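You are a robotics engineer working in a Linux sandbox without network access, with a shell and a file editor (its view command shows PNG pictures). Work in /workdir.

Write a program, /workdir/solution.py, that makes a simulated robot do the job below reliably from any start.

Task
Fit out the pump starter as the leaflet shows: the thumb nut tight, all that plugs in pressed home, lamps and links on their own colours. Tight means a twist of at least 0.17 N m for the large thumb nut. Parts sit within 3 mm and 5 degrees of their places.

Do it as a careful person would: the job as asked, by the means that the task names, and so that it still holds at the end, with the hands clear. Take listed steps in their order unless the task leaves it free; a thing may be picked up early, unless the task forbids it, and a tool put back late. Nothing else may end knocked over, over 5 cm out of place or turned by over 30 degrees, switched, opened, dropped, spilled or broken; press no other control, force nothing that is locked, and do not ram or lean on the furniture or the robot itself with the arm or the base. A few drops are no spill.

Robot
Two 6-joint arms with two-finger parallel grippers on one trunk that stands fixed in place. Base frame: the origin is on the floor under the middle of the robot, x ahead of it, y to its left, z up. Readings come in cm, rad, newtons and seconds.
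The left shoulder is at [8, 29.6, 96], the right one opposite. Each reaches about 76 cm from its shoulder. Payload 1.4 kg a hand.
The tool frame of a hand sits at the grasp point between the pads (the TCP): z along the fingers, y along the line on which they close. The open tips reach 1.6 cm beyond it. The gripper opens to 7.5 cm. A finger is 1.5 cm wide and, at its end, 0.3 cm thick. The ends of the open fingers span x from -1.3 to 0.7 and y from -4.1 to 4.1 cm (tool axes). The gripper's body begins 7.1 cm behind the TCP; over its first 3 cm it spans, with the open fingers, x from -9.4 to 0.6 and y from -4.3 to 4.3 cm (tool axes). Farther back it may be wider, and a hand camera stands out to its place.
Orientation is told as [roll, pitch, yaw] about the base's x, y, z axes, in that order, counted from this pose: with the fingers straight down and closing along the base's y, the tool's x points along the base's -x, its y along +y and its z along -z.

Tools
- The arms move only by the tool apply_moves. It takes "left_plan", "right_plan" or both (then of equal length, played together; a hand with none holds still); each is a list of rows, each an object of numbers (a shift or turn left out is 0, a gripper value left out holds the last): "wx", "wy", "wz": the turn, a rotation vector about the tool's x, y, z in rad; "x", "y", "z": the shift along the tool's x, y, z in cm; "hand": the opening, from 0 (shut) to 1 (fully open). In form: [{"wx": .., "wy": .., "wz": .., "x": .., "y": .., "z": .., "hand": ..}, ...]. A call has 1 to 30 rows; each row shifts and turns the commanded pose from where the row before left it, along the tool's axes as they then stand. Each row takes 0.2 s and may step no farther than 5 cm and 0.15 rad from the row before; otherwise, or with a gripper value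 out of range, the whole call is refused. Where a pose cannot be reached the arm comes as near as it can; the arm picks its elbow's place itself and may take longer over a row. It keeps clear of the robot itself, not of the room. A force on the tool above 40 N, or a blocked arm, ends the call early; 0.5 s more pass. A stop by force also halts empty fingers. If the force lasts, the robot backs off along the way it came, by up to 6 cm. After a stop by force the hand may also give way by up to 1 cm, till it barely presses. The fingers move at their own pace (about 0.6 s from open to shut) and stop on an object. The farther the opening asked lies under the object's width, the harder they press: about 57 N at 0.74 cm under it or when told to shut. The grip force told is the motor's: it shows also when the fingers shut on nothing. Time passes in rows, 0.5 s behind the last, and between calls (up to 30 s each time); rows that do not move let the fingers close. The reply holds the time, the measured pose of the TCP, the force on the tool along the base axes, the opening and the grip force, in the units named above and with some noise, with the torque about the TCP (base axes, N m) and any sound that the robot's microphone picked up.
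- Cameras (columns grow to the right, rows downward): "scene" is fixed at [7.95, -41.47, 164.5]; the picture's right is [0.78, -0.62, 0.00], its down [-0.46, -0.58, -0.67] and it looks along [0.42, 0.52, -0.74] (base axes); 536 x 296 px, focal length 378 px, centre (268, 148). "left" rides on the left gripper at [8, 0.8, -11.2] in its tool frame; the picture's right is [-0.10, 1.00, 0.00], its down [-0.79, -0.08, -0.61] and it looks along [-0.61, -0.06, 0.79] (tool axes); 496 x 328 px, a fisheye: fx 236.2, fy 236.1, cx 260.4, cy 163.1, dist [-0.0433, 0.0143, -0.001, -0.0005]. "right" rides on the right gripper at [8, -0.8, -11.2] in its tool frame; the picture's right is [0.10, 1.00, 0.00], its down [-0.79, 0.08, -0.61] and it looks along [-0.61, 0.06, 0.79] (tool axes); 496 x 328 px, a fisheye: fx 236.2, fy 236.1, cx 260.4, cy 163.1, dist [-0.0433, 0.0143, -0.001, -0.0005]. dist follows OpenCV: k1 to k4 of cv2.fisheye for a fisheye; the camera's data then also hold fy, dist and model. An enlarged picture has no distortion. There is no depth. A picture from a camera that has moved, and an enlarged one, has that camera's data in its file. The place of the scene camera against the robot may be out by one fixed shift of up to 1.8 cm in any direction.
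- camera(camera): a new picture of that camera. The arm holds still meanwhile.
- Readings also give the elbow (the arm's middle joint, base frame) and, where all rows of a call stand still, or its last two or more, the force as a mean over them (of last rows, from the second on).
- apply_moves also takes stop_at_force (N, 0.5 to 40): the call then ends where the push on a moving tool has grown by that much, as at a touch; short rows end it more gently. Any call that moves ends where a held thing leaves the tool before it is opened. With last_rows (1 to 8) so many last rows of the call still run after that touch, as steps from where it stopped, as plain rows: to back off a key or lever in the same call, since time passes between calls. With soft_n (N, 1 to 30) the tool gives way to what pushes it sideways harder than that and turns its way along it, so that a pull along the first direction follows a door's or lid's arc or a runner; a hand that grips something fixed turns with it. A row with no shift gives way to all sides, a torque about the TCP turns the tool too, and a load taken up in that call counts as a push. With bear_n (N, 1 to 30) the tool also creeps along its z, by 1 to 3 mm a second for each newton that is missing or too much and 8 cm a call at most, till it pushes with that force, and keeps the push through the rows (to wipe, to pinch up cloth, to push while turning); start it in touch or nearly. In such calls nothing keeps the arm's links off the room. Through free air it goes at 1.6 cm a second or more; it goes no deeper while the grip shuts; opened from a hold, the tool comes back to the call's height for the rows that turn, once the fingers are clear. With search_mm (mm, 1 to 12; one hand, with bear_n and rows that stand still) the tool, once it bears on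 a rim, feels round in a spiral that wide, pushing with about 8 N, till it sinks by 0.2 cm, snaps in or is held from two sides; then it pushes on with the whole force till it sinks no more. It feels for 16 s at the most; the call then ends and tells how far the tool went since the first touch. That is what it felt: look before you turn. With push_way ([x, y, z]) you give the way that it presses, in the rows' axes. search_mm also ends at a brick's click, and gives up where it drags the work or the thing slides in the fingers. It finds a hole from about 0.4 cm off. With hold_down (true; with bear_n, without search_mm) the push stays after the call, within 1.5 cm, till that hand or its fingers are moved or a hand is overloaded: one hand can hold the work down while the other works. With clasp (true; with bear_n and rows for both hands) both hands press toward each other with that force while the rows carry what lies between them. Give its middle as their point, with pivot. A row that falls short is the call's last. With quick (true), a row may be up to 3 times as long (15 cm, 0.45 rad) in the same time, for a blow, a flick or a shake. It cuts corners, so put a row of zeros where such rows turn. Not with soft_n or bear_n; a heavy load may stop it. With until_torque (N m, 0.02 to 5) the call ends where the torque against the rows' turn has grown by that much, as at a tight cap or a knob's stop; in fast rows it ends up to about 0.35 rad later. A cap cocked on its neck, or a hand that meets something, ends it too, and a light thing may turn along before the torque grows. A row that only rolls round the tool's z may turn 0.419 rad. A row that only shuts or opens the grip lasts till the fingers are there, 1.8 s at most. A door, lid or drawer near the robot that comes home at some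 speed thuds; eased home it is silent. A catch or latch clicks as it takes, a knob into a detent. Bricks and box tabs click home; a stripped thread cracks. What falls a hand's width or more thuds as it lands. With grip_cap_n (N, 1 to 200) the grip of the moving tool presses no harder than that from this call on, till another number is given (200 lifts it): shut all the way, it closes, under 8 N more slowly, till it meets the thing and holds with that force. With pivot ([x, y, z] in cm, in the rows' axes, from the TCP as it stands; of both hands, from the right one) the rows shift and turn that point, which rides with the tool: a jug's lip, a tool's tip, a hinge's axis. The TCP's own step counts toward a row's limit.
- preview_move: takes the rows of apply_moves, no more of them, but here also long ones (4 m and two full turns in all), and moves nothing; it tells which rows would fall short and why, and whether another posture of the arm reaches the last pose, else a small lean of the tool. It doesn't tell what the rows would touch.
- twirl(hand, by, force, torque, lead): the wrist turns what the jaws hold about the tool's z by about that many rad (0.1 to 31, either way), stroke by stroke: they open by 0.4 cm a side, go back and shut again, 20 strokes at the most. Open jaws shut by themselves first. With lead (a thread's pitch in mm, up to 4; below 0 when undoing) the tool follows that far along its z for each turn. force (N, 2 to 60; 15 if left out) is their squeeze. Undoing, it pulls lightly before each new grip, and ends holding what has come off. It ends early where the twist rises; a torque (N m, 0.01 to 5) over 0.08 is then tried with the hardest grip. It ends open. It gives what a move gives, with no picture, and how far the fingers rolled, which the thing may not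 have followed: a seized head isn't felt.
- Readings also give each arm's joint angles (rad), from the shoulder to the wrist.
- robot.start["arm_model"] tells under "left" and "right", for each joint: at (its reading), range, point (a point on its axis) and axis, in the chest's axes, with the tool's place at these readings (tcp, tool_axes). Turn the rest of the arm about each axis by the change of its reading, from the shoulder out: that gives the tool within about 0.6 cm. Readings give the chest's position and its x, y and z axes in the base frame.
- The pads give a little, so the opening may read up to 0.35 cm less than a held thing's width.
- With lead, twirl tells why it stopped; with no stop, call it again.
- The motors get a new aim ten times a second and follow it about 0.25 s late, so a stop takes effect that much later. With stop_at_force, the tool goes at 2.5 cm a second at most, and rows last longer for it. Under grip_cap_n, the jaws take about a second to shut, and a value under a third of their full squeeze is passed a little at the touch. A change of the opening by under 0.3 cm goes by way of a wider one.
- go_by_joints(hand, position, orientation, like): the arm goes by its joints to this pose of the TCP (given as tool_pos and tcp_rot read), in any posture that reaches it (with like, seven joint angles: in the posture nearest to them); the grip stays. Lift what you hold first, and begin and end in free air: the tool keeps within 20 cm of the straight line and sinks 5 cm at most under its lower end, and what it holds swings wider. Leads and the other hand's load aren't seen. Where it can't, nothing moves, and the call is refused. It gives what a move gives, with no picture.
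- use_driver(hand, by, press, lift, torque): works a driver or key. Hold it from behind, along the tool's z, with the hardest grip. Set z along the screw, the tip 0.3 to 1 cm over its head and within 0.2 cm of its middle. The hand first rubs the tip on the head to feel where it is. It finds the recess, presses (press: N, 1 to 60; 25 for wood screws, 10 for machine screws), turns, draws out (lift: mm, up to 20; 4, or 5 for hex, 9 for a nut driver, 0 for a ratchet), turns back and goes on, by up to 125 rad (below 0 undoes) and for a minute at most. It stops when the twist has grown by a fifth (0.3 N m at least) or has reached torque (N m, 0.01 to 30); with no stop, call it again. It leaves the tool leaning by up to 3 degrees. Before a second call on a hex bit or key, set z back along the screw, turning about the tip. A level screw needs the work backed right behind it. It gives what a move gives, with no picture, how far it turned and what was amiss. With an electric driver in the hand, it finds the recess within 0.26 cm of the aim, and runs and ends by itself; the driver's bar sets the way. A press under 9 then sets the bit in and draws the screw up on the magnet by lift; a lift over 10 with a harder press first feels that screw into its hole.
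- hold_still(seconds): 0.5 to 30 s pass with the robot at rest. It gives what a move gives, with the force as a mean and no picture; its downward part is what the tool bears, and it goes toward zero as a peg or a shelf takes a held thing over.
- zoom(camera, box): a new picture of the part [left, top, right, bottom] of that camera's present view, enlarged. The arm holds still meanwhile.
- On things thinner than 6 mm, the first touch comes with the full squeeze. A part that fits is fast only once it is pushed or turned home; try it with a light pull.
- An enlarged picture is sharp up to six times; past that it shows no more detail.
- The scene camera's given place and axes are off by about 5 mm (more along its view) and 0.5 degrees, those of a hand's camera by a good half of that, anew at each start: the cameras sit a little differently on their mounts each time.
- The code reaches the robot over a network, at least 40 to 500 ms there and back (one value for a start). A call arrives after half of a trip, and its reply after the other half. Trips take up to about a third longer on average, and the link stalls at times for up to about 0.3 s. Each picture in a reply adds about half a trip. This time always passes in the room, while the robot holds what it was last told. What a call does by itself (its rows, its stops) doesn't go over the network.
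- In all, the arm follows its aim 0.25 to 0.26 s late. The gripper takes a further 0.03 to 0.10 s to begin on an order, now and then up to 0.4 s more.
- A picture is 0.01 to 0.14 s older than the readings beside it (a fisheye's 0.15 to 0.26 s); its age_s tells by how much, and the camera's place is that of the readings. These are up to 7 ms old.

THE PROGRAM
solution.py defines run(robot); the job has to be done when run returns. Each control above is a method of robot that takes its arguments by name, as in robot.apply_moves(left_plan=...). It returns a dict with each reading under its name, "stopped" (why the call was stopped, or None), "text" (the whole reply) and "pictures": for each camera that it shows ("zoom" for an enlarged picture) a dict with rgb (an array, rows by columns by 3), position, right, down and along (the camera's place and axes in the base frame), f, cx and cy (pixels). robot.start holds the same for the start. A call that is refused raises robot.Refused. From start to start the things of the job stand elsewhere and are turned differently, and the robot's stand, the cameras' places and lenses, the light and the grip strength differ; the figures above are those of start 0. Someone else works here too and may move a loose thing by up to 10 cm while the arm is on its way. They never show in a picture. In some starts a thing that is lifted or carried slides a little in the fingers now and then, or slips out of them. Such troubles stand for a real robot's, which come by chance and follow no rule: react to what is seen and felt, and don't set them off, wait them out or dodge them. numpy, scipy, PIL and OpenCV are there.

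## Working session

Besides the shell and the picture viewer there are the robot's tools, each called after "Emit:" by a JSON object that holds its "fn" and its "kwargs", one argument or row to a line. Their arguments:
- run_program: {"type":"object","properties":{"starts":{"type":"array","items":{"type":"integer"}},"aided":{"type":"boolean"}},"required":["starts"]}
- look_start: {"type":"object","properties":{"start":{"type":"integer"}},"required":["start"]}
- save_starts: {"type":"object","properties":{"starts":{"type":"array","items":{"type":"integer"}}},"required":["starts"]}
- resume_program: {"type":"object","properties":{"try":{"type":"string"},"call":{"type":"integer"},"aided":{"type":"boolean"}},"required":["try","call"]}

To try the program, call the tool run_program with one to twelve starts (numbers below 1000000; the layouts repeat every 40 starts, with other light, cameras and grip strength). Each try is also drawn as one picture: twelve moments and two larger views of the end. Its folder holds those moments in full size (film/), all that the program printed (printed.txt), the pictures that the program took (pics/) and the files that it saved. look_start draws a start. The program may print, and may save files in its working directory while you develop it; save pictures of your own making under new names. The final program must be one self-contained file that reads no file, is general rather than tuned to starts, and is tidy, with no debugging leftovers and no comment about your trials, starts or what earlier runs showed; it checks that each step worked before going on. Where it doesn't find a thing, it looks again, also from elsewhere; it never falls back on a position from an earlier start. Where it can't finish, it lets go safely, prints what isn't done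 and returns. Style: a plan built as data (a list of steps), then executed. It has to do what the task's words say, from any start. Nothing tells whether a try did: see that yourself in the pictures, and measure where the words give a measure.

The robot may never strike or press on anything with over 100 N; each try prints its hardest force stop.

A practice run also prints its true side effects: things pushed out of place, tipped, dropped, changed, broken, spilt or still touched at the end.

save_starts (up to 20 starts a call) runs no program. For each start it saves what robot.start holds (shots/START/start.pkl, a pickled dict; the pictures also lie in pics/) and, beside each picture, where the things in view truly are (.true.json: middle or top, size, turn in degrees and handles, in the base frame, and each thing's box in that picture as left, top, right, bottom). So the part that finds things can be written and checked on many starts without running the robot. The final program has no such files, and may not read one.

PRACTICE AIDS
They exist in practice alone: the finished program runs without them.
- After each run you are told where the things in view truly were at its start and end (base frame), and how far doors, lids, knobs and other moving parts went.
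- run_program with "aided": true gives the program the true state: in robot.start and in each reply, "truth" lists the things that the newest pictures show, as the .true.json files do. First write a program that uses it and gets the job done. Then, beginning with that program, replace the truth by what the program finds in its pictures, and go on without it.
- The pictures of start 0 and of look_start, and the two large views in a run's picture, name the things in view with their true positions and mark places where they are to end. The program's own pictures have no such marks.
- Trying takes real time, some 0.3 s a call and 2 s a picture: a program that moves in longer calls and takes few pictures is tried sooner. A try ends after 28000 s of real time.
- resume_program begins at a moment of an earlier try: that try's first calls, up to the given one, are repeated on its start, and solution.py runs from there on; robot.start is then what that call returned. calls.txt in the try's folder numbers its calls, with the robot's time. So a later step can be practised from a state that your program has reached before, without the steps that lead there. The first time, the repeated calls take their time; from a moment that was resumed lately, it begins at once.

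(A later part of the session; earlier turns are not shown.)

```bash
cd /workdir && ls . src && wc -l src/*.py && cat src/a_geom.py src/a_mat.py src/b_solid.py
```

```text
.:
V.py
board_poses.pkl
bundle.pkl
bundle.py
colfit.py
devlib.py
dims.json
dv.py
err.pkl
fingfit.py
kin.py
models.py
mont.py
old
pics
plot.py
runs
shots
solution.py
src
start0
t_find.py
v

src:
a_geom.py
a_mat.py
b_solid.py
c_kit.py
d_vision.py
e_arm.py
f_hand.py
g_bench.py
  116 src/a_geom.py
   34 src/a_mat.py
  104 src/b_solid.py
  144 src/c_kit.py
  257 src/d_vision.py
  121 src/e_arm.py
  103 src/f_hand.py
  158 src/g_bench.py
 1037 total
"""Fits out the pump starter as its leaflet shows.

The hand cameras measure every part against solid models of the kit.  Lengths are in cm, angles in rad,
poses are 4 x 4 matrices, and `a_b` names the pose of b in the frame of a.
"""
import math
from collections import namedtuple

import cv2
import numpy as np
from numpy.linalg import inv, norm
from scipy.spatial import ConvexHull
from scipy.spatial.transform import Rotation


class Trouble(Exception):
    """A step did not come out as it should."""


# ---------------------------------------------------------------- poses

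DEG = math.pi / 180
AHEAD, LEFT, UP = np.eye(3)
FINGERS_DOWN = np.diag([-1.0, 1.0, -1.0])


def turn(vector):
    return Rotation.from_rotvec(vector).as_matrix()


def turn_vector(rotation):
    return Rotation.from_matrix(rotation).as_rotvec()


def pose(rotation=np.eye(3), place=(0, 0, 0)):
    result = np.eye(4)
    result[:3, :3] = rotation
    result[:3, 3] = place
    return result


def upright(x, y, z=0.0, yaw=0.0):
    return pose(turn([0, 0, yaw]), (x, y, z))


def raised(frame, height):
    return upright(0, 0, height) @ frame


def wrap(angle):
    return (angle + math.pi) % (2 * math.pi) - math.pi


def carry(frame, points):
    return np.asarray(points, float) @ frame[:3, :3].T + frame[:3, 3]


def unit(vectors):
    return vectors / (norm(vectors, axis=-1, keepdims=True) + 1e-12)


def dot(first, second):
    return (first * second).sum(-1)


def nudge(six):
    """The pose made of a shift and a rotation vector."""
    return pose(turn(six[3:]), six[:3])


def six_of(frame):
    return np.r_[frame[:3, 3], turn_vector(frame[:3, :3])]


def difference(first, second):
    """The shift and the rotation vector that lead from the first pose to the second, in the outer frame."""
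    return np.r_[second[:3, 3] - first[:3, 3], turn_vector(second[:3, :3] @ first[:3, :3].T)]


def offset_by(frames, sixes):
    """Undoes `difference`, for one pose or for a stack of them."""
    result = np.array(frames)
    result[..., :3, :3] = turn(sixes[..., 3:]) @ frames[..., :3, :3]
    result[..., :3, 3] += sixes[..., :3]
    return result


def between(first, second, step, angle):
    """Poses that lead evenly from the first (left out) to the second."""
    change = difference(first, second)
    count = math.ceil(max(norm(change[:3]) / step, norm(change[3:]) / angle, 1e-6))
    return [offset_by(first, change * k / count) for k in range(1, count + 1)]


def adjoint(frame):
    """Carries a small nudge given in a frame over to the frame around it."""
    rotation = frame[:3, :3]
    return np.block([[rotation, np.cross(np.eye(3), frame[:3, 3]) @ rotation], [np.zeros((3, 3)), rotation]])


def doubt_about(frame, shift, angle):
    """The covariance of a pose that may be shifted along, and turned about, the axes of the given frame."""
    lever = adjoint(frame) * np.r_[np.broadcast_to(shift, 3), np.broadcast_to(angle, 3)]
    return lever @ lever.T


def tool_rotation(yaw, pitch):
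    """Fingers down, leaned outward by pitch, heading along yaw."""
    return turn([0, 0, yaw]) @ turn([0, -pitch, 0]) @ FINGERS_DOWN


def square_axes(columns):
    left, _, right = np.linalg.svd(np.transpose(columns))
    return left @ right


# ---------------------------------------------------------------- materials

MATERIALS = RED, YELLOW, GREEN, BLUE, ORANGE, BLACK, WHITE, PLATE, WOOD, BRASS, STEEL, TABLE = range(12)
SHINY = -2
LOOK_ALIKE = {STEEL: [WHITE, PLATE], YELLOW: [YELLOW, BRASS], BRASS: [BRASS, YELLOW, WOOD]}
TABLE_RGB = np.array([160.0, 148.0, 120.0])
# Each material's shades once the table is balanced to TABLE_RGB: a share, the mean of colour_features
# and the upper triangle of a whitening matrix.
SHADES = {
    RED: [(0.1, 1.31, -0.20, 3.69, 3.7, -4.5, 4.2, 11.4, 2.2, 4.3),
          (0.9, 1.11, -0.08, 4.15, 8.9, 2.9, 0.4, 20.5, -4.2, 3.6)],
    YELLOW: [(0.1, 0.25, -1.55, 4.22, 13.7, 13.7, 13.6, 4.2, -1.5, 4.2),
             (0.9, 0.18, -1.24, 4.64, 28.4, 7.5, 5.6, 7.2, -1.1, 3.6)],
    GREEN: [(0.1, -0.55, -0.71, 3.78, 3.9, -4.1, -3.9, 13.6, -3.5, 4.0),
            (0.9, -0.59, -0.55, 4.28, 18.6, -9.6, -7.3, 20.7, 8.6, 3.5)],
    BLUE: [(0.1, -0.57, 0.86, 3.34, 8.0, -0.2, -0.1, 8.4, 9.1, 5.0),
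           (1.0, -0.43, 0.51, 4.34, 15.7, 9.0, -3.1, 26.6, -2.7, 3.7)],
    ORANGE: [(0.2, 0.66, -0.93, 4.20, 8.1, 20.5, -1.6, 10.3, -2.1, 4.8),
             (0.8, 0.62, -0.76, 4.47, 29.6, 14.8, -1.9, 13.8, -3.9, 4.7)],
    BLACK: [(0.8, -0.03, -0.01, 3.63, 18.4, 3.5, -8.2, 26.1, 2.5, 3.0),
            (0.2, 0.04, -0.08, 3.79, 19.2, 11.2, 6.2, 15.5, -3.3, 4.2)],
    WHITE: [(0.1, 0.13, -0.15, 4.79, 14.5, 11.0, -0.8, 21.9, -4.8, 4.8),
            (1.0, 0.03, -0.07, 5.25, 29.2, 6.0, 2.8, 24.3, -4.8, 3.4)],
    PLATE: [(0.1, 0.01, -0.00, 4.26, 24.1, -8.2, 6.8, 25.3, -0.2, 6.0),
            (1.0, -0.08, -0.02, 4.79, 33.3, 3.8, 3.3, 28.7, 0.6, 4.0)],
    WOOD: [(0.1, 0.25, -0.41, 4.26, 28.1, 4.0, -3.5, 21.4, -3.9, 3.7),
           (1.0, 0.24, -0.40, 4.74, 32.4, -1.0, 8.2, 26.8, 2.5, 3.9)],
    BRASS: [(0.4, 0.32, -1.02, 4.15, 25.1, 8.1, 11.8, 12.0, -0.1, 4.2),
            (0.6, 0.25, -0.80, 4.51, 27.2, 18.1, 3.8, 11.9, -2.8, 5.5)],
    TABLE: [(0.1, 0.07, -0.19, 4.03, 28.8, 6.9, -0.7, 26.0, -3.5, 3.0),
            (1.0, 0.07, -0.19, 4.89, 34.8, 5.4, -0.6, 29.9, 2.6, 3.9)],
}


# ---------------------------------------------------------------- solid models

class Solid:
    """A convex piece of one colour: the hull of `points`, grown by the radius `bevel`."""

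    def __init__(self, points, colour, bevel=0.0, outlined=True):
        self.points = np.asarray(points, float)
        self.colour, self.bevel, self.outlined = colour, bevel, outlined
        planes = ConvexHull(self.points).equations
        self.planes = planes[np.unique(planes.round(3) + 0.0, axis=0, return_index=True)[1]]
        self.planes[:, 3] -= bevel
        self.centre = (self.points.min(0) + self.points.max(0)) / 2
        self.radius = norm(self.points - self.centre, axis=1).max() + bevel

    def entry(self, eye, rays, margin=0.0):
        """How far along each unit ray from the eye the solid, grown by margin, begins; inf for a miss."""
        result = np.full(len(rays), np.inf)
        offset = self.centre - eye
        near = offset @ offset - (rays @ offset) ** 2 < (self.radius + 2 * abs(margin)) ** 2
        if near.any():
            slope = rays[near] @ self.planes[:, :3].T
            reach = -(self.planes[:, :3] @ eye + self.planes[:, 3] - margin) / np.where(slope == 0, 1e-12, slope)
            first = np.where(slope < 0, reach, 0).max(1)
            last = np.where(slope >= 0, reach, np.inf).min(1)
            result[near] = np.where(first < last, first, np.inf)
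        return result

    def gap(self, points):
        """A lower bound of each point's distance from the solid; below zero inside."""
        return (points @ self.planes[:, :3].T + self.planes[:, 3]).max(-1)

    def outline(self, eye):
        """The silhouette seen from the eye, as pairs of indices into the points."""
        along = unit(self.centre - eye)
        right = unit(np.cross(along, [0.31, 0.53, 0.79]))
        rays = self.points - eye
        depth = rays @ along
        if depth.min() < 0.5:
            return np.zeros((0, 2), int)
        flat = np.stack([rays @ right, rays @ np.cross(along, right)], 1) / depth[:, None]
        ring = cv2.convexHull((1000 * flat).astype(np.float32), returnPoints=False)[:, 0]
        return np.stack([ring, np.roll(ring, -1)], 1)


Mark = namedtuple("Mark", "points facing colour")
Body = namedtuple("Body", "solids marks", defaults=[()])


def ring_of(x, y, radius, count=32):
    angles = np.arange(count) * 2 * math.pi / count
    return np.stack([x + radius * np.cos(angles), y + radius * np.sin(angles)], 1)


def at_height(outline, z):
    return np.c_[outline, np.full(len(outline), z)]


def block(x, y, length, width, z0, z1, colour, bevel=0.0, corner=0.0):
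    """An upright box, `length` along x, with rounded edges and perhaps rounder upright corners."""
    corner = max(corner, bevel)
    outline = []
    for k, (sx, sy) in enumerate([(1, 1), (-1, 1), (-1, -1), (1, -1)]):
        for angle in np.linspace(k, k + 1, 5 if corner > bevel else 1) * math.pi / 2:
            outline.append([x + sx * (length / 2 - corner) + (corner - bevel) * math.cos(angle),
                            y + sy * (width / 2 - corner) + (corner - bevel) * math.sin(angle)])
    return Solid(np.r_[at_height(outline, z0 + bevel), at_height(outline, z1 - bevel)], colour, bevel)


def lathe(x, y, profile, colour, bevel=0.0):
    """A round piece about an upright axis; the profile lists (radius, height) before the bevel is added."""
    return Solid(np.concatenate([at_height(ring_of(x, y, r), z) for r, z in profile]), colour, bevel)


def drum(x, y, radius, z0, z1, colour, bevel=0.0):
    return lathe(x, y, [(radius - bevel, z0 + bevel), (radius - bevel, z1 - bevel)], colour, bevel)


def circle_mark(x, y, z, radius, colour=None):
    return Mark(at_height(ring_of(x, y, radius, 24), z), UP, colour)


def moved(body, frame):
    solids = [Solid(carry(frame, s.points), s.colour, s.bevel, s.outlined) for s in body.solids]
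    return Body(solids, [Mark(carry(frame, m.points), frame[:3, :3] @ m.facing, m.colour) for m in body.marks])


def joined(*bodies):
    return Body([s for b in bodies for s in b.solids], [m for b in bodies for m in b.marks])


def first_hits(scene, eye, rays, margin=0.0, skip=None):
    """For rays from the eye into a list of (body, pose): the distance to the first solid and its colour."""
    depth, colour = np.full(len(rays), np.inf), np.full(len(rays), -1)
    for body, frame in scene:
        local_eye, local_rays = carry(inv(frame), eye), rays @ frame[:3, :3]
        for solid in body.solids:
            entry = solid.entry(local_eye, local_rays, margin)
            if skip is not None:
                entry[skip == id(solid)] = np.inf
            nearer = entry < depth
            depth[nearer], colour[nearer] = entry[nearer], solid.colour
    return depth, colour
```

```bash
cd /workdir && cat src/c_kit.py src/d_vision.py
```

```text
# ---------------------------------------------------------------- the kit and the gripper

PIN_LENGTH = 0.9
SOCKET_TOP = 2.46
TRAY_TOP = 1.4
PLATE_TOP = 1.19
CAP_HEIGHT = 6.52
STRAP_THICKNESS = 0.6
STUD = (4.6, 4.6)
STUD_TOP = 9.63

Pinch = namedtuple("Pinch", "centre axis width depths cost", defaults=[0.0])


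class Thing:
    """A rigid thing; `local` is its pose on its holder, or in the room if it stands on the table."""

    def __init__(self, name, body, holder=None, local=None):
        self.name, self.body, self.holder, self.local = name, body, holder, local

    @property
    def pose(self):
        if self.holder is None:
            return self.local
        outer = self.holder.pose
        return None if outer is None else outer @ self.local


class Part(Thing):
    """A thing to fit: `seat` is its place on the board, and it begins to engage `travel` above that."""

    def __init__(self, name, body, seat, travel, pinches, is_round, holder=None, local=None):
        super().__init__(name, body, holder, local)
        self.seat, self.travel, self.pinches, self.is_round = seat, travel, pinches, is_round
        count = 36 if is_round else 2
        self.spins = np.array([upright(0, 0, 0, 2 * math.pi * k / count) for k in range(count)])


def pins(places, radius):
    return [drum(x, y, radius, -PIN_LENGTH, 0.1, SHINY, 0.08) for x, y in places]


def make_capacitor(name, y, radius, colour):
    body = Body([drum(0, 0, radius, 0, CAP_HEIGHT, colour, 0.14), drum(0, 0, 0.34, 6.4, 7.3, SHINY, 0.1)])
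    pinches = [Pinch((0, 0, z), LEFT, 2 * radius, (1.1,), cost) for z, cost in ((5.0, 0.0), (5.6, 0.4))]
    return Part(name, body, upright(STUD[0], y, PLATE_TOP), 1.8, pinches, True)


def make_strap(rest):
    holes = [circle_mark(0, y, STRAP_THICKNESS, radius) for y, radius in ((-3.2, 0.5), (0, 0.38), (3.2, 0.5))]
    body = Body([block(0, 0, 2.2, 8.8, 0, STRAP_THICKNESS, STEEL, 0.065, 0.64)], holes)
    pinches = [Pinch((0, 0, 0.3), turn([0, lean, 0]) @ AHEAD, 2.2 * math.cos(lean) + 0.6 * abs(math.sin(lean)),
                     np.array([0.45, 0.65]) + 0.6 * abs(math.sin(lean)), (lean / (25 * DEG)) ** 2)
               for lean in np.arange(-60, 61, 5) * DEG]
    seat = upright(*STUD, PLATE_TOP + CAP_HEIGHT)
    return Part("strap", body, seat, STUD_TOP - seat[2, 3], pinches, False, rest, upright(0, 0, 1.7))


def make_nut():
    body = Body([drum(0, 0, 1.19, 0.37, 1.4, BRASS, 0.08), drum(0, 0, 0.85, 0, 0.42, BRASS, 0.02)],
                [circle_mark(0, 0, 1.4, 0.32)])
    seat = upright(*STUD, PLATE_TOP + CAP_HEIGHT + STRAP_THICKNESS)
    return Part("thumb nut", body, seat, STUD_TOP - seat[2, 3],
                [Pinch((0, 0, 0.9), LEFT, 2.38, (0.3, 0.45, 0.6))], True)


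def make_fuse(name, y, tray, slot):
    body = Body([block(0, 0, 5.0, 2.2, 0, 1.215, WHITE, 0.21), block(0, 0, 3.81, 1.61, 1.1, 3.01, WHITE, 0.31),
                 *pins([(-1.6, 0), (1.6, 0)], 0.2)])
    pinches = [Pinch((0, 0, 2.2), LEFT, 1.61, (0.4, 0.6, 0.8)), Pinch((0, 0, 2.2), AHEAD, 3.81, (0.4, 0.6), 1.0)]
    return Part(name, body, upright(3.79, y, SOCKET_TOP), PIN_LENGTH, pinches, False,
                tray, upright(3.61, slot, TRAY_TOP))


def make_relay(name, y, tray, slot):
    label = Mark(np.array([[-1.08, -1.11, 1.18], [-1.08, 1.11, 1.18], [-1.08, 1.11, 2.81], [-1.08, -1.11, 2.81]]),
                 -AHEAD, STEEL)
    body = Body([block(0, 0, 2.2, 2.8, 0, 0.7, BLACK, 0.08), block(0, 0, 2.16, 2.73, 0.45, 3.52, ORANGE, 0.25),
                 *pins([(x, y) for x in (-0.55, 0.55) for y in (-0.8, 0.8)], 0.14)], [label])
    pinches = [Pinch((0, 0, 2.3), axis, width, (0.9,)) for axis, width in ((LEFT, 2.73), (AHEAD, 2.16))]
    part = Part(name, body, upright(-1.6, y, SOCKET_TOP), PIN_LENGTH, pinches, False,
                tray, upright(-4.2, slot, TRAY_TOP))
    part.spins = part.spins[:1]
    return part


def make_lamp(name, colour, y, tray, slot):
    dome = lathe(0, 0, [(0.77, 0.8), (0.77, 2.0), (0.665, 2.43), (0.43, 2.575)], colour)
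    body = Body([drum(0, 0, 0.9, 0, 0.8, SHINY, 0.05), dome, *pins([(0, 0)], 0.4)])
    return Part(name, body, upright(-2.19, y, SOCKET_TOP), PIN_LENGTH,
                [Pinch((0, 0, 1.65), LEFT, 1.54, (0.35, 0.5, 0.65))], True, tray, upright(3.0, slot, TRAY_TOP))


def make_link(name, colour, y, tray, slot):
    body = Body([block(0, 0, 1.18, 3.0, 0, 1.2, colour, 0.14), block(0, 0, 1.14, 2.17, 1.1, 2.41, colour, 0.18),
                 *pins([(0, -0.95), (0, 0.95)], 0.2)])
    pinches = [Pinch((0, 0, 1.6), AHEAD, 1.16, (0.6, 0.8)), Pinch((0, 0, 1.95), LEFT, 2.17, (0.3, 0.45), 0.5)]
    return Part(name, body, upright(-5.9, y, SOCKET_TOP), PIN_LENGTH, pinches, False,
                tray, upright(-3.0, slot, TRAY_TOP))


def make_kit():
    """The board, the trays and the parts, by name."""
    fuse_block = Thing("fuse block", Body([block(0, 0, 15.0, 11.2, 0, TRAY_TOP, WOOD, 0.11, 0.27)]))
    lamp_block = Thing("lamp block", Body([block(0, 0, 10.4, 14.0, 0, TRAY_TOP, WOOD, 0.11, 0.27)]))
    rest = Thing("strap rest", Body([block(0, 0, 4.83, 9.97, 0, 0.68, WOOD, 0.02, 0.17),
                                     *(block(0, y, 4.58, 0.82, 0.58, 1.7, WOOD, 0.08) for y in (-1.7, 1.7))]))
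    fuses = [make_fuse("first fuse carrier", -4.2, fuse_block, -2.8),
             make_fuse("second fuse carrier", -8.6, fuse_block, 2.8)]
    relays = [make_relay("first relay", 3.2, fuse_block, -2.8), make_relay("second relay", 8.4, fuse_block, 2.8)]
    lamps = [make_lamp("green lamp", GREEN, -9.39, lamp_block, 4.4),
             make_lamp("yellow lamp", YELLOW, -5.49, lamp_block, -4.4),
             make_lamp("red lamp", RED, -1.59, lamp_block, 0.0)]
    links = [make_link("blue link", BLUE, -4.19, lamp_block, 0.0),
             make_link("yellow link", YELLOW, 1.01, lamp_block, 4.6),
             make_link("red link", RED, 6.2, lamp_block, -4.6)]
    solids = [block(0, 0, 15.6, 23.58, 0.61, PLATE_TOP, PLATE, 0.14, 0.7),
              drum(STUD[0], 7.8, 2.27, 1.16, 3.0, BLACK, 0.12), drum(STUD[0], 1.4, 2.025, 1.16, 3.0, BLACK, 0.12),
              drum(*STUD, 0.29, PLATE_TOP, STUD_TOP, SHINY, 0.1)]
    solids += [block(*p.seat[:2, 3], 5.73, 2.58, 1.16, SOCKET_TOP, WHITE, 0.125) for p in fuses]
    solids += [block(*p.seat[:2, 3], 2.55, 3.15, 1.16, SOCKET_TOP, BLACK, 0.125) for p in relays]
    solids += [drum(*p.seat[:2, 3], 1.23, 1.16, SOCKET_TOP, p.body.solids[1].colour, 0.125) for p in lamps]
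    solids += [block(*p.seat[:2, 3], 1.67, 3.56, 1.16, SOCKET_TOP, p.body.solids[0].colour, 0.125) for p in links]
    things = [Thing("board", Body(solids)), fuse_block, lamp_block, rest,
              make_capacitor("start capacitor", 7.8, 2.0, BLACK), make_capacitor("run capacitor", 1.4, 1.75, WHITE),
              make_strap(rest), make_nut(), *fuses, *relays, *lamps, *links]
    return {thing.name: thing for thing in things}


FINGER_END = 1.56
FINGER_TIP = [(0.48, 0.05, 1.51), (0.48, 0.25, 1.51), (-0.55, 0.05, 1.51), (-0.55, 0.25, 1.51)]
FINGER_KINK = [(0.51, 0.06, -1.21), (0.51, 0.72, -1.21), (-1.66, 0.04, 0.27), (-1.66, 0.29, 0.27)]
FINGER_ROOT = [(0.52, 0.35, -4.5), (0.52, 2.09, -4.5), (-5.96, 0.32, -4.5), (-5.96, 1.27, -4.5)]
FINGER_BASE = [(0.52, 0.45, -7.1), (0.52, 2.9, -7.1), (-8.4, 0.45, -7.1), (-8.4, 2.9, -7.1)]
PALM = Body([block(-4.4, 0, 10.0, 9.6, -10.1, -7.1, BLACK), drum(-4.4, 0, 3.6, -21.0, -10.1, BLACK)])


def fingers_at(width):
    """Both fingers in the tool frame; their outline is exact near the tips only."""
    pieces = [(FINGER_TIP + FINGER_KINK, True), (FINGER_KINK + FINGER_ROOT, True), (FINGER_ROOT + FINGER_BASE, False)]
    return Body([Solid((np.array(points) + [0, width / 2, 0]) * [1, side, 1], BLACK, 0.05, outlined)
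                 for side in (1, -1) for points, outlined in pieces])


# ---------------------------------------------------------------- pictures and model fitting

def colour_features(rgb):
    logs = np.log(np.asarray(rgb, np.float32) + 10)
    return np.stack([logs[..., 0] - logs[..., 1], logs[..., 2] - logs[..., 1], logs.mean(-1)], -1)


def colour_table():
    """For each of 64^3 colours, the probability of each material."""
    levels = np.arange(64) * 4 + 1.5
    features = colour_features(np.stack(np.meshgrid(levels, levels, levels, indexing="ij"), -1).reshape(-1, 3))
    table = np.full((len(features), len(MATERIALS)), 1e-5, np.float32)
    for material, shades in SHADES.items():
        for share, *numbers in shades:
            whiten = np.zeros((3, 3), np.float32)
            whiten[np.triu_indices(3)] = numbers[3:]
            distance = (((features - np.float32(numbers[:3])) @ whiten) ** 2).sum(1)
            table[:, material] += share * whiten.diagonal().prod() * (1 + distance / 8) ** -5.5
    return table / table.sum(1, keepdims=True)


class Picture:
    """An undistorted picture, with blurred copies of its colours and of its material maps."""
    table = None

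    def __init__(self, data, gain=1.0):
        if Picture.table is None:
            Picture.table = colour_table()
        self.rgb, self.f = data["rgb"], data["f"]
        self.centre = np.array([data["cx"], data["cy"]]) - 0.5
        self.size = np.array(self.rgb.shape[1::-1])
        self.smooth = cv2.GaussianBlur(self.rgb.astype(np.float32), (0, 0), 0.8)
        self.set_gain(gain)

    def set_gain(self, gain):
        level = np.clip(self.smooth * gain / 4, 0, 63).astype(np.int32)
        self.index = level[..., 0] * 4096 + level[..., 1] * 64 + level[..., 2]
        self.maps = {}

    def material(self, colour, blur=0.0):
        if (colour, blur) not in self.maps:
            self.maps[colour, blur] = (cv2.GaussianBlur(self.material(colour), (0, 0), blur) if blur else
                                       Picture.table[:, LOOK_ALIKE.get(colour, [colour])].sum(1)[self.index])
        return self.maps[colour, blur]

    def pixels(self, points):
        return self.f * points[..., :2] / np.maximum(points[..., 2:], 0.1) + self.centre

    def shows(self, pixels, border=2):
        return ((pixels > border) & (pixels < self.size - 1 - border)).all(-1)


def sample(image, pixels):
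    return cv2.remap(image, np.ascontiguousarray(pixels, np.float32), None, cv2.INTER_LINEAR, borderMode=cv2.BORDER_REPLICATE)


Edges = namedtuple("Edges", "points outward colours")


def spread(starts, ends, spacing):
    """Evenly spaced places along a chain of segments: the segment and the fraction of each."""
    lengths = norm(ends - starts, axis=1)
    total = np.r_[0, np.cumsum(lengths)]
    count = max(int(total[-1] / spacing), 6)
    places = (np.arange(count) + 0.5) * total[-1] / count
    index = np.searchsorted(total, places) - 1
    return index, (places - total[index]) / lengths[index]


def edge_points(piece, eye, pairs, fractions):
    """Points on the edges of a solid or a mark, and the way that leads outward across the line of sight."""
    starts, ends = piece.points[pairs[:, 0]], piece.points[pairs[:, 1]]
    points = starts + fractions[:, None] * (ends - starts)
    outward = unit(np.cross(ends - starts, points - eye))
    outward *= np.sign((outward * (points - piece.points.mean(0))).sum(1) + 1e-9)[:, None]
    return points + getattr(piece, "bevel", 0.0) * outward, outward


def body_edges(body, eye, spacing, around=(), in_view=None):
    """Samples of the body's edges that show from the eye, `spacing` rad apart, all in the body's frame."""
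    found = [np.zeros((0, 8))]
    for piece in list(body.solids) + list(body.marks):
        solid, middle = isinstance(piece, Solid), piece.points.mean(0)
        if solid:
            pairs = piece.outline(eye) if piece.outlined else []
        else:
            index = np.arange(len(piece.points))
            pairs = np.stack([index, np.roll(index, -1)], 1) if unit(eye - middle) @ piece.facing > 0.15 else []
        if len(pairs):
            index, fractions = spread(*piece.points[pairs.T], spacing * norm(middle - eye))
            labels = [-1 if piece.colour is None else piece.colour, id(piece) if solid else 0]
            found.append(np.c_[np.hstack(edge_points(piece, eye, pairs[index], fractions)),
                               np.tile(labels, (len(index), 1))])
    rows = np.concatenate(found)
    if in_view is not None:
        rows = rows[in_view(rows[:, :3])]
    points, outward, colours, owners = rows[:, :3], rows[:, 3:6], rows[:, 6].astype(int), rows[:, 7].astype(np.int64)
    own = [(body, np.eye(4))]
    distance, rays = norm(points - eye, axis=1), unit(points - eye)
    keep = first_hits(own, eye, rays, -0.03, owners)[0] > distance - 0.12
    keep &= first_hits(around, eye, rays, 0.06)[0] > distance - 0.6
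    behind = first_hits(own + list(around), eye, unit(points + 0.08 * outward - eye), 0.0, owners)[1]
    keep &= (behind != colours) | (colours < 0) | (owners == 0)
    return Edges(points[keep], outward[keep], colours[keep])


def visible_edges(picture, body, cam_body, others, spacing=7.0):
    def in_view(points):
        seen = carry(cam_body, points)
        return picture.shows(picture.pixels(seen), 4) & (seen[:, 2] > 2)

    body_cam = inv(cam_body)
    around = [(other, body_cam @ frame) for other, frame in others]
    return body_edges(body, body_cam[:3, 3], spacing / picture.f, around, in_view)


def project_edges(picture, edges, cam_body):
    points = carry(cam_body, edges.points)
    pixels = picture.pixels(points)
    outward = edges.outward @ cam_body[:3, :3].T
    return points, pixels, unit(outward[:, :2])


def find_edges(picture, pixels, normals, colours, stride, reach=6):
    """Looks across each predicted edge; returns the distance to the real one in pixels, and a weight."""
    steps = np.arange(-reach - 2, reach + 3) * stride
    lines = pixels[:, None] + steps[None, :, None] * normals[:, None]
    inside = np.full(lines.shape[:2], 0.5, np.float32)
    for colour in np.unique(colours[colours >= 0]):
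        inside[colours == colour] = sample(picture.material(colour, 0.5 * stride), lines[colours == colour])
    inside[~picture.shows(lines, 0)] = np.nan
    drop = np.nan_to_num(np.clip(inside[:, :-4] - inside[:, 4:], 0, 1))
    if stride > 1.5:
        strength = np.nan_to_num(np.clip(inside[:, 1:-3] - inside[:, 3:-1], 0, 1))
        score = strength
    else:
        sideways = normals[:, None, ::-1] * [1.5, -1.5]
        shade = np.sqrt(sum(sample(picture.smooth, lines + k * sideways) for k in (-1, 0, 1)) / 3 + 10)
        strength = norm(shade[:, 3:-1] - shade[:, 1:-3], axis=2)
        score = strength / (strength + 0.6) * np.where(colours[:, None] < 0, 0.7, 0.25 + 0.75 * drop)
    peaks = (strength[:, 1:-1] >= strength[:, :-2]) & (strength[:, 1:-1] > strength[:, 2:])
    rating = score[:, 1:-1] * peaks * np.exp(-0.5 * (np.arange(1 - reach, reach) / (0.6 * reach)) ** 2)
    best, rows = rating.argmax(1) + 1, np.arange(len(pixels))
    before, here, after = (strength[rows, best + k] for k in (-1, 0, 1))
    fine = np.clip(0.5 * (before - after) / np.minimum(before - 2 * here + after, -1e-6), -0.5, 0.5)
    return (best - reach + fine) * stride, score[rows, best] * peaks[rows, best - 1]


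def pixel_slopes(picture, edges, cam_body):
    """How a small nudge of the body, in its own frame, moves each edge along its normal in the picture."""
    points, _, normals = project_edges(picture, edges, cam_body)
    slope = np.c_[normals, -(normals * points[:, :2]).sum(1) / points[:, 2]] * picture.f / points[:, 2:]
    slope = slope @ cam_body[:3, :3]
    return np.c_[slope, np.cross(edges.points, slope)]


def colour_along(picture, pixels, colours, blur=0.0):
    """The probability of each sample's own material; the last axis of pixels but one runs over the samples."""
    result = np.ones(pixels.shape[:-1], np.float32)
    for colour in np.unique(colours[colours >= 0]):
        result[:, colours == colour] = sample(picture.material(colour, blur), pixels[:, colours == colour])
    return result


Fit = namedtuple("Fit", "pose quality count doubt")
COARSE, FINE = (8, 4, 2, 1, 1), (3, 1, 1)


def fit_pose(pictures, body, guess, doubt, others=(), strides=COARSE):
    """Refines the body's pose in the camera frame; `doubt` is the guess's covariance in the body's frame."""
    current, prior = guess, inv(doubt)
    for stride in strides:
        found = []
        for picture in pictures:
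            edges = visible_edges(picture, body, current, others)
            if len(edges.points):
                _, pixels, normals = project_edges(picture, edges, current)
                found.append((pixel_slopes(picture, edges, current),
                              *find_edges(picture, pixels, normals, edges.colours, stride),
                              colour_along(picture, (pixels - 3 * normals)[None], edges.colours)[0]))
        if not found:
            return Fit(guess, 0.0, 0, doubt)
        slopes, misses, weights, tints = map(np.concatenate, zip(*found))
        step, strayed = np.zeros(6), six_of(inv(guess) @ current)
        for scale in np.array([3, 2, 1.4, 1, 0.8, 0.8]) * stride:
            trust = weights / (1 + ((misses - slopes @ step) / scale) ** 2) ** 2 / (1.5 * stride) ** 2
            information = slopes.T @ (slopes * trust[:, None]) + prior
            step = np.linalg.solve(information, slopes.T @ (trust * misses) - prior @ strayed)
        current = current @ nudge(step)
    agree = (np.abs(misses - slopes @ step) < 1.8) & (weights > 0.1) & (tints > 0.1)
    return Fit(current, agree.mean(), int(agree.sum()), inv(information))


def covered(picture, scene, margin):
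    """A map of the pixels that the bodies, given in the camera frame, take up."""
    grid = np.stack(np.meshgrid(*(np.arange(1.5, size, 4) for size in picture.size)), -1)
    rays = unit(np.dstack([(grid - picture.centre) / picture.f, np.ones(grid.shape[:2])]))
    hit = np.isfinite(first_hits(scene, np.zeros(3), rays.reshape(-1, 3), margin)[0])
    return cv2.resize(hit.reshape(grid.shape[:2]).astype(np.float32), tuple(picture.size.tolist()))


def radius_of(body):
    return max(norm(solid.points[:, :2], axis=1).max() for solid in body.solids)


def polar_places(near, far, step):
    """Frames spread over a ring about the origin, each with its x pointing outward."""
    ranges = np.arange(near, far, step)
    turns = [np.arange(-math.pi, math.pi, step / r) for r in ranges]
    ranges, turns = np.repeat(ranges, [len(t) for t in turns]), np.concatenate(turns)
    frames = np.tile(np.eye(4), (len(turns), 1, 1))
    frames[:, :3, :3] = turn(turns[:, None] * UP)
    frames[:, :3, 3] = ranges[:, None] * frames[:, :3, 0]
    return frames


def search_plane(picture, camera, body, rests, level, hidden, count=4):
    """The poses on a level plane at which the body's coloured outline best matches the picture, with their scores."""
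    def pixels_of(frames, points):
        seen = (inv(camera)[:3] @ frames).astype(np.float32).reshape(-1, 4) @ np.float32(np.c_[points, np.ones(len(points))].T)
        x, y, z = seen.reshape(len(frames), 3, -1).transpose(1, 0, 2)
        scale = picture.f / np.maximum(z, 0.1)
        return np.dstack([x * scale + float(picture.centre[0]), y * scale + float(picture.centre[1])])

    radius = radius_of(body)
    step, inset = 0.35 + radius / 20, 0.3 + radius / 35
    clear = cv2.copyMakeBorder(1 - hidden[1:-1, 1:-1], 1, 1, 1, 1, cv2.BORDER_CONSTANT, value=0)
    tinted = sum(picture.material(colour) for colour in {s.colour for s in body.solids if s.colour >= 0})
    tinted = cv2.dilate(tinted * clear, np.ones((5, 5))) * clear
    floor = np.maximum(picture.material(TABLE, 1.0), hidden)
    middle = carry(rests[0], np.mean([solid.centre for solid in body.solids], 0))
    found = []
    for near, far in ((1, 14), (14, 25), (25, 40), (40, 60), (60, 80)):
        frames = upright(*camera[:2, 3], level) @ polar_places(near, far, step)
        frames = frames[tinted[tuple(np.clip(pixels_of(frames, [middle * UP])[:, 0], 0, picture.size - 1).astype(int).T[::-1])] > 0.4]
        eye = np.array([-(near + far) / 2, 0, camera[2, 3] - level])
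        blur = round(0.4 * step * picture.f / norm(eye), 1)
        for rest in rests if len(frames) else ():
            edges = body_edges(body, carry(inv(rest), eye), (0.25 + radius / 6) / norm(eye))
            chosen = np.flatnonzero(edges.colours >= 0)
            points, outward, shades = (field[chosen[::len(chosen) // 60 + 1]] for field in edges)
            points, outward = carry(rest, points), outward @ rest[:3, :3].T
            inner, outer = pixels_of(frames, points - inset * outward), pixels_of(frames, points + inset * outward)
            contrast = colour_along(picture, inner, shades, blur)
            contrast -= colour_along(picture, outer, shades, blur) * sample(clear, outer)
            lowest = np.argsort(points[:, 2] + 0.3 * points[:, 0])[:len(points) // 4 + 1]
            apron = sample(floor, pixels_of(frames, points[lowest] + (inset + 0.6) * outward[lowest]))
            scores = (contrast * sample(clear, inner)).mean(1) + 0.3 * apron.mean(1)
            found += [(scores[k], frames[k] @ rest) for k in np.argsort(-scores)[:25]]
    best = []
    for score, frame in sorted(found, key=lambda item: -item[0])[:300]:
        changes = (difference(frame, other) for _, other in best)
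        if len(best) < count and all(norm(c[:3]) > 1.5 or len(rests) > 1 and norm(c[3:]) > 0.5 for c in changes):
            best.append((score, frame))
    return best
```

```bash
cd /workdir && cat src/e_arm.py src/f_hand.py
```

```text
# ---------------------------------------------------------------- the arms

def read_pose(reply, side):
    return pose(Rotation.from_euler("xyz", reply[side + "_tcp_rot"]).as_matrix() @ FINGERS_DOWN,
                reply[side + "_tool_pos"])


def camera_pose(data):
    return pose(square_axes([data["right"], data["down"], data["along"]]), data["position"])


class Arm:
    """The joints of one arm in closed form: a swivel, three parallel hinges, a wrist hinge and a roll."""

    def __init__(self, start, side):
        model = start["arm_model"][side]
        chest = pose(square_axes(start["chest axes"]), start["chest position"])
        joints = [k for k, (low, high) in enumerate(model["range"]) if high > low]
        self.ranges = np.array(model["range"])[joints]
        points = carry(chest, model["point"])[joints]
        axes = unit(np.array(model["axis"])[joints] @ chest[:3, :3].T)
        tool = chest @ pose(square_axes(model["tool_axes"]), model["tcp"])
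        wrist = points[5] + axes[5] * ((points[4] - points[5]) @ axes[5])
        self.wrist = carry(inv(tool), wrist)
        self.base = np.r_[points[0, :2], points[1, 2]]
        self.lengths = norm(np.diff([self.base, *points[1:4], wrist], axis=0), axis=1)
        angles, own_axes = self.chain(tool[None])[:2]
        self.reference, self.signs = angles[0], np.sign(dot(own_axes[0], axes))
        self.readings = np.array(model["at"])[joints]

    def chain(self, tools):
        """For a stack of tool poses: the joints' angles, axes and points, and the reach left over."""
        offset, upper, lower, link = self.lengths
        across, along = tools[:, :3, 0], tools[:, :3, 2]
        wrist = tools[:, :3, :3] @ self.wrist + tools[:, :3, 3]
        out = unit((wrist - self.base) * [1, 1, 0])
        normal = np.cross(UP, out)
        last = unit(along - dot(along, normal)[:, None] * normal)
        shoulder, hinge, hinge_axis = self.base + offset * out, wrist - link * last, np.cross(normal, last)
        span = norm(hinge - shoulder, axis=1)
        rise = np.arctan2((hinge - shoulder)[:, 2], dot(hinge - shoulder, out))
        bends = [np.arccos(np.clip((a * a + span ** 2 - b * b) / (2 * a * span), -1, 1))
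                 for a, b in ((upper, lower), (lower, upper))]
        elbow = shoulder + upper * (np.cos(rise + bends[0])[:, None] * out + np.sin(rise + bends[0])[:, None] * UP)
        angles = [np.arctan2(out[:, 1], out[:, 0]), -rise - bends[0], bends[0] + bends[1],
                  rise - bends[1] - np.arctan2(last[:, 2], dot(last, out)),
                  np.arctan2(-dot(along, normal), dot(along, last)),
                  np.arctan2(dot(np.cross(hinge_axis, across), along), dot(hinge_axis, across))]
        axes = [UP + 0 * out, normal, normal, normal, hinge_axis, along]
        points = [self.base + 0 * out, shoulder, elbow, hinge, wrist, wrist]
        return np.stack(angles, 1), np.stack(axes, 1), np.stack(points, 1), upper + lower - span

    def slack(self, tools):
        """How much reach (cm) and how much turn of the most strained joint (rad) each pose leaves."""
        angles, _, _, reach = self.chain(tools)
        readings = self.readings + self.signs * wrap(angles - self.reference)
        return reach, np.minimum(readings - self.ranges[:, 0], self.ranges[:, 1] - readings).min(1)

    def jacobians(self, tools):
        angles, axes, points, _ = self.chain(tools)
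        return np.concatenate([np.cross(axes, tools[:, None, :3, 3] - points), axes], 2).transpose(0, 2, 1), angles


class PoseErrors:
    """Learns from sightings where the tool truly is for each reading: a Gaussian process over the joints."""
    SMOOTH = np.diag([0.13] * 3 + [0.003] * 3) ** 2
    RECENT = np.diag([0.05] * 3 + [0.002] * 3) ** 2
    NOISE = np.diag([0.01] * 3 + [0.0005] * 3) ** 2

    def __init__(self, arm):
        self.arm, self.sightings = arm, []
        self.pivot = arm.base * [1, 0, 1] + 30 * AHEAD

    def features(self, tools):
        jacobians, angles = self.arm.jacobians(tools)
        rigid = np.zeros((len(tools), 6, 12))
        rigid[:, :3, :3] = 0.15 * tools[:, :3, :3]
        rigid[:, 3:, 3:6] = 0.003 * tools[:, :3, :3]
        rigid[:, :3, 6:9] = np.eye(3)
        rigid[:, :3, 9:] = np.cross(np.eye(3), tools[:, None, :3, 3] - self.pivot).transpose(0, 2, 1)
        rigid[:, 3:, 9:] = np.eye(3)
        rigid[:, :, 9:] *= [0.003, 0.003, 0.05]
        shapes = [0.021 + 0 * angles, 0.0033 * np.sin(angles), 0.0033 * np.cos(angles)]
        return np.concatenate([rigid] + [jacobians * shape[:, None] for shape in shapes], 2), angles

    def likeness(self, angles):
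        return np.exp(-((angles[:, None] - self.angles) ** 2).sum(2))

    def learn(self, read, true, doubt):
        """Takes in one sighting; `doubt` is the covariance of the true pose in its own frame."""
        lever = adjoint(pose(true[:3, :3]))
        self.sightings.append((read, difference(read, true), lever @ doubt @ lever.T + self.NOISE))
        reads, errors, doubts = map(np.array, zip(*self.sightings))
        features, self.angles = self.features(reads)
        features, order = features.reshape(6 * len(reads), -1), np.arange(len(reads))
        recency = 0.6 ** np.abs(order[:, None] - order)
        kernel = features @ features.T + np.kron(self.likeness(self.angles), self.SMOOTH) + np.kron(recency, self.RECENT)
        for k, noise in enumerate(doubts):
            kernel[6 * k:6 * k + 6, 6 * k:6 * k + 6] += noise
        weights = np.linalg.solve(kernel, errors.ravel())
        self.linear = features.T @ weights
        self.local = weights.reshape(-1, 6) @ self.SMOOTH
        self.latest = recency[-1] @ weights.reshape(-1, 6) @ self.RECENT

    def errors(self, reads):
        if not self.sightings:
            return np.zeros((len(reads), 6))
        features, angles = self.features(reads)
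        return features @ self.linear + self.likeness(angles) @ self.local + self.latest

    def true(self, read):
        return offset_by(read, self.errors(read[None])[0])

    def reads(self, tools, rounds=3):
        """The readings at which the tool truly has each of these poses."""
        reads = tools
        for _ in range(rounds):
            reads = offset_by(tools, -self.errors(reads))
        return reads


# ---------------------------------------------------------------- one hand: moves and pictures

FULL_OPENING = 7.5
ROW_KEYS = ("x", "y", "z", "wx", "wy", "wz")


def row_of(six):
    return dict(zip(ROW_KEYS, map(float, six)))


class Hand:
    """Moves one tool by true poses, and takes pictures with its camera."""

    def __init__(self, robot, side):
        self.robot, self.side = robot, side
        self.arm = Arm(robot.start, side)
        self.errors = PoseErrors(self.arm)
        self.lens = robot.start["pictures"][side]
        self.note(robot.start)
        self.mount = self.told_mount = inv(self.read) @ camera_pose(self.lens)
        self.gain = np.ones(3)
        self.parked = False

    def note(self, reply):
        self.reply = reply
        self.read, self.width = read_pose(reply, self.side), reply[self.side + "_width"]

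    @property
    def pose(self):
        return self.errors.true(self.read)

    @property
    def camera(self):
        return self.pose @ self.mount

    @property
    def force(self):
        return np.array(self.reply.get(self.side + "_mean force", self.reply[self.side + "_force"]))

    def reading_for(self, target):
        return self.errors.reads(target[None])[0]

    def play(self, rows, **options):
        """Plays rows, 30 to a call; returns why it was stopped, if it was."""
        self.parked = False
        for first in range(0, len(rows), 30):
            self.note(self.robot.apply_moves(**{self.side + "_plan": rows[first:first + 30]}, **options))
            if self.reply["stopped"]:
                return self.reply["stopped"]
        return None

    def rows_through(self, reads):
        return [row_of(six_of(inv(first) @ second)) for first, second in zip([self.read, *reads], reads)]

    def move(self, target, step=2.5, angle=0.12, **options):
        return self.play(self.rows_through(between(self.read, self.reading_for(target), step, angle)), **options)

    def settle(self, target, sideways=0.05, height=0.12, angle=0.6 * DEG, tries=12):
        """Creeps up on the target against the joints' friction; tells whether it got within the bounds."""
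        goal = self.reading_for(target)
        for _ in range(tries):
            error = difference(self.read, goal)
            if norm(error[:2]) < sideways and abs(error[2]) < height and norm(error[3:]) < angle:
                return True
            share = 0.5 + 0.4 * min(1.0, norm(error[:3]))
            self.play(self.rows_through(between(self.read, offset_by(self.read, share * error), 1.0, 0.1)))
        return False

    def open_to(self, width):
        self.play([{"hand": float(np.clip(width / FULL_OPENING, 0, 1))}])

    def look(self, point, half):
        """An enlarged picture about a point of the camera frame, `half` pixels of the lens to each side."""
        lens, sideways = self.lens, max(norm(point[:2]), 1e-6)
        angle = math.atan2(sideways, point[2])
        bent = angle * (1 + sum(k * angle ** (2 * n + 2) for n, k in enumerate(lens["dist"])))
        middle = np.array([lens["cx"], lens["cy"]]) + lens["f"] * bent * np.asarray(point[:2]) / sideways
        middle = np.clip(middle, half, np.array(lens["rgb"].shape[1::-1]) - half)
        box = [int(value) for value in np.r_[middle - half, middle + half]]
        data = self.robot.zoom(camera=self.side, box=box)["pictures"]["zoom"]
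        self.read = camera_pose(data) @ inv(self.told_mount)
        return Picture(data, self.gain)

    def look_at(self, place, half):
        return self.look(carry(inv(self.camera), place), half)

    def gripper_view(self):
        """The gripper's bodies with their poses in the camera frame."""
        return [(fingers_at(self.width), inv(self.mount)), (PALM, inv(self.mount))]

    def find_mount(self):
        """Measures from the fingertips how the camera really sits on the gripper."""
        doubt = doubt_about(self.mount, 0.3, 0.3 * DEG)
        for width, half in ((FULL_OPENING, 85), (3.0, 48)):
            self.open_to(width)
            picture = self.look(carry(inv(self.mount), (0, 0, 0.3)), half)
            fit = fit_pose([picture], fingers_at(self.width), inv(self.mount), doubt, strides=(8, 6, 4, 2, 1, 1))
            LOG("mount", self.side, round(fit.quality, 2), fit.count, six_of(inv(self.told_mount) @ inv(fit.pose)))  # DEV
            if fit.quality > 0.45:
                self.mount, doubt = inv(fit.pose), 4 * fit.doubt + doubt_about(np.eye(4), 0.02, 0.03 * DEG)
        self.open_to(FULL_OPENING)
```

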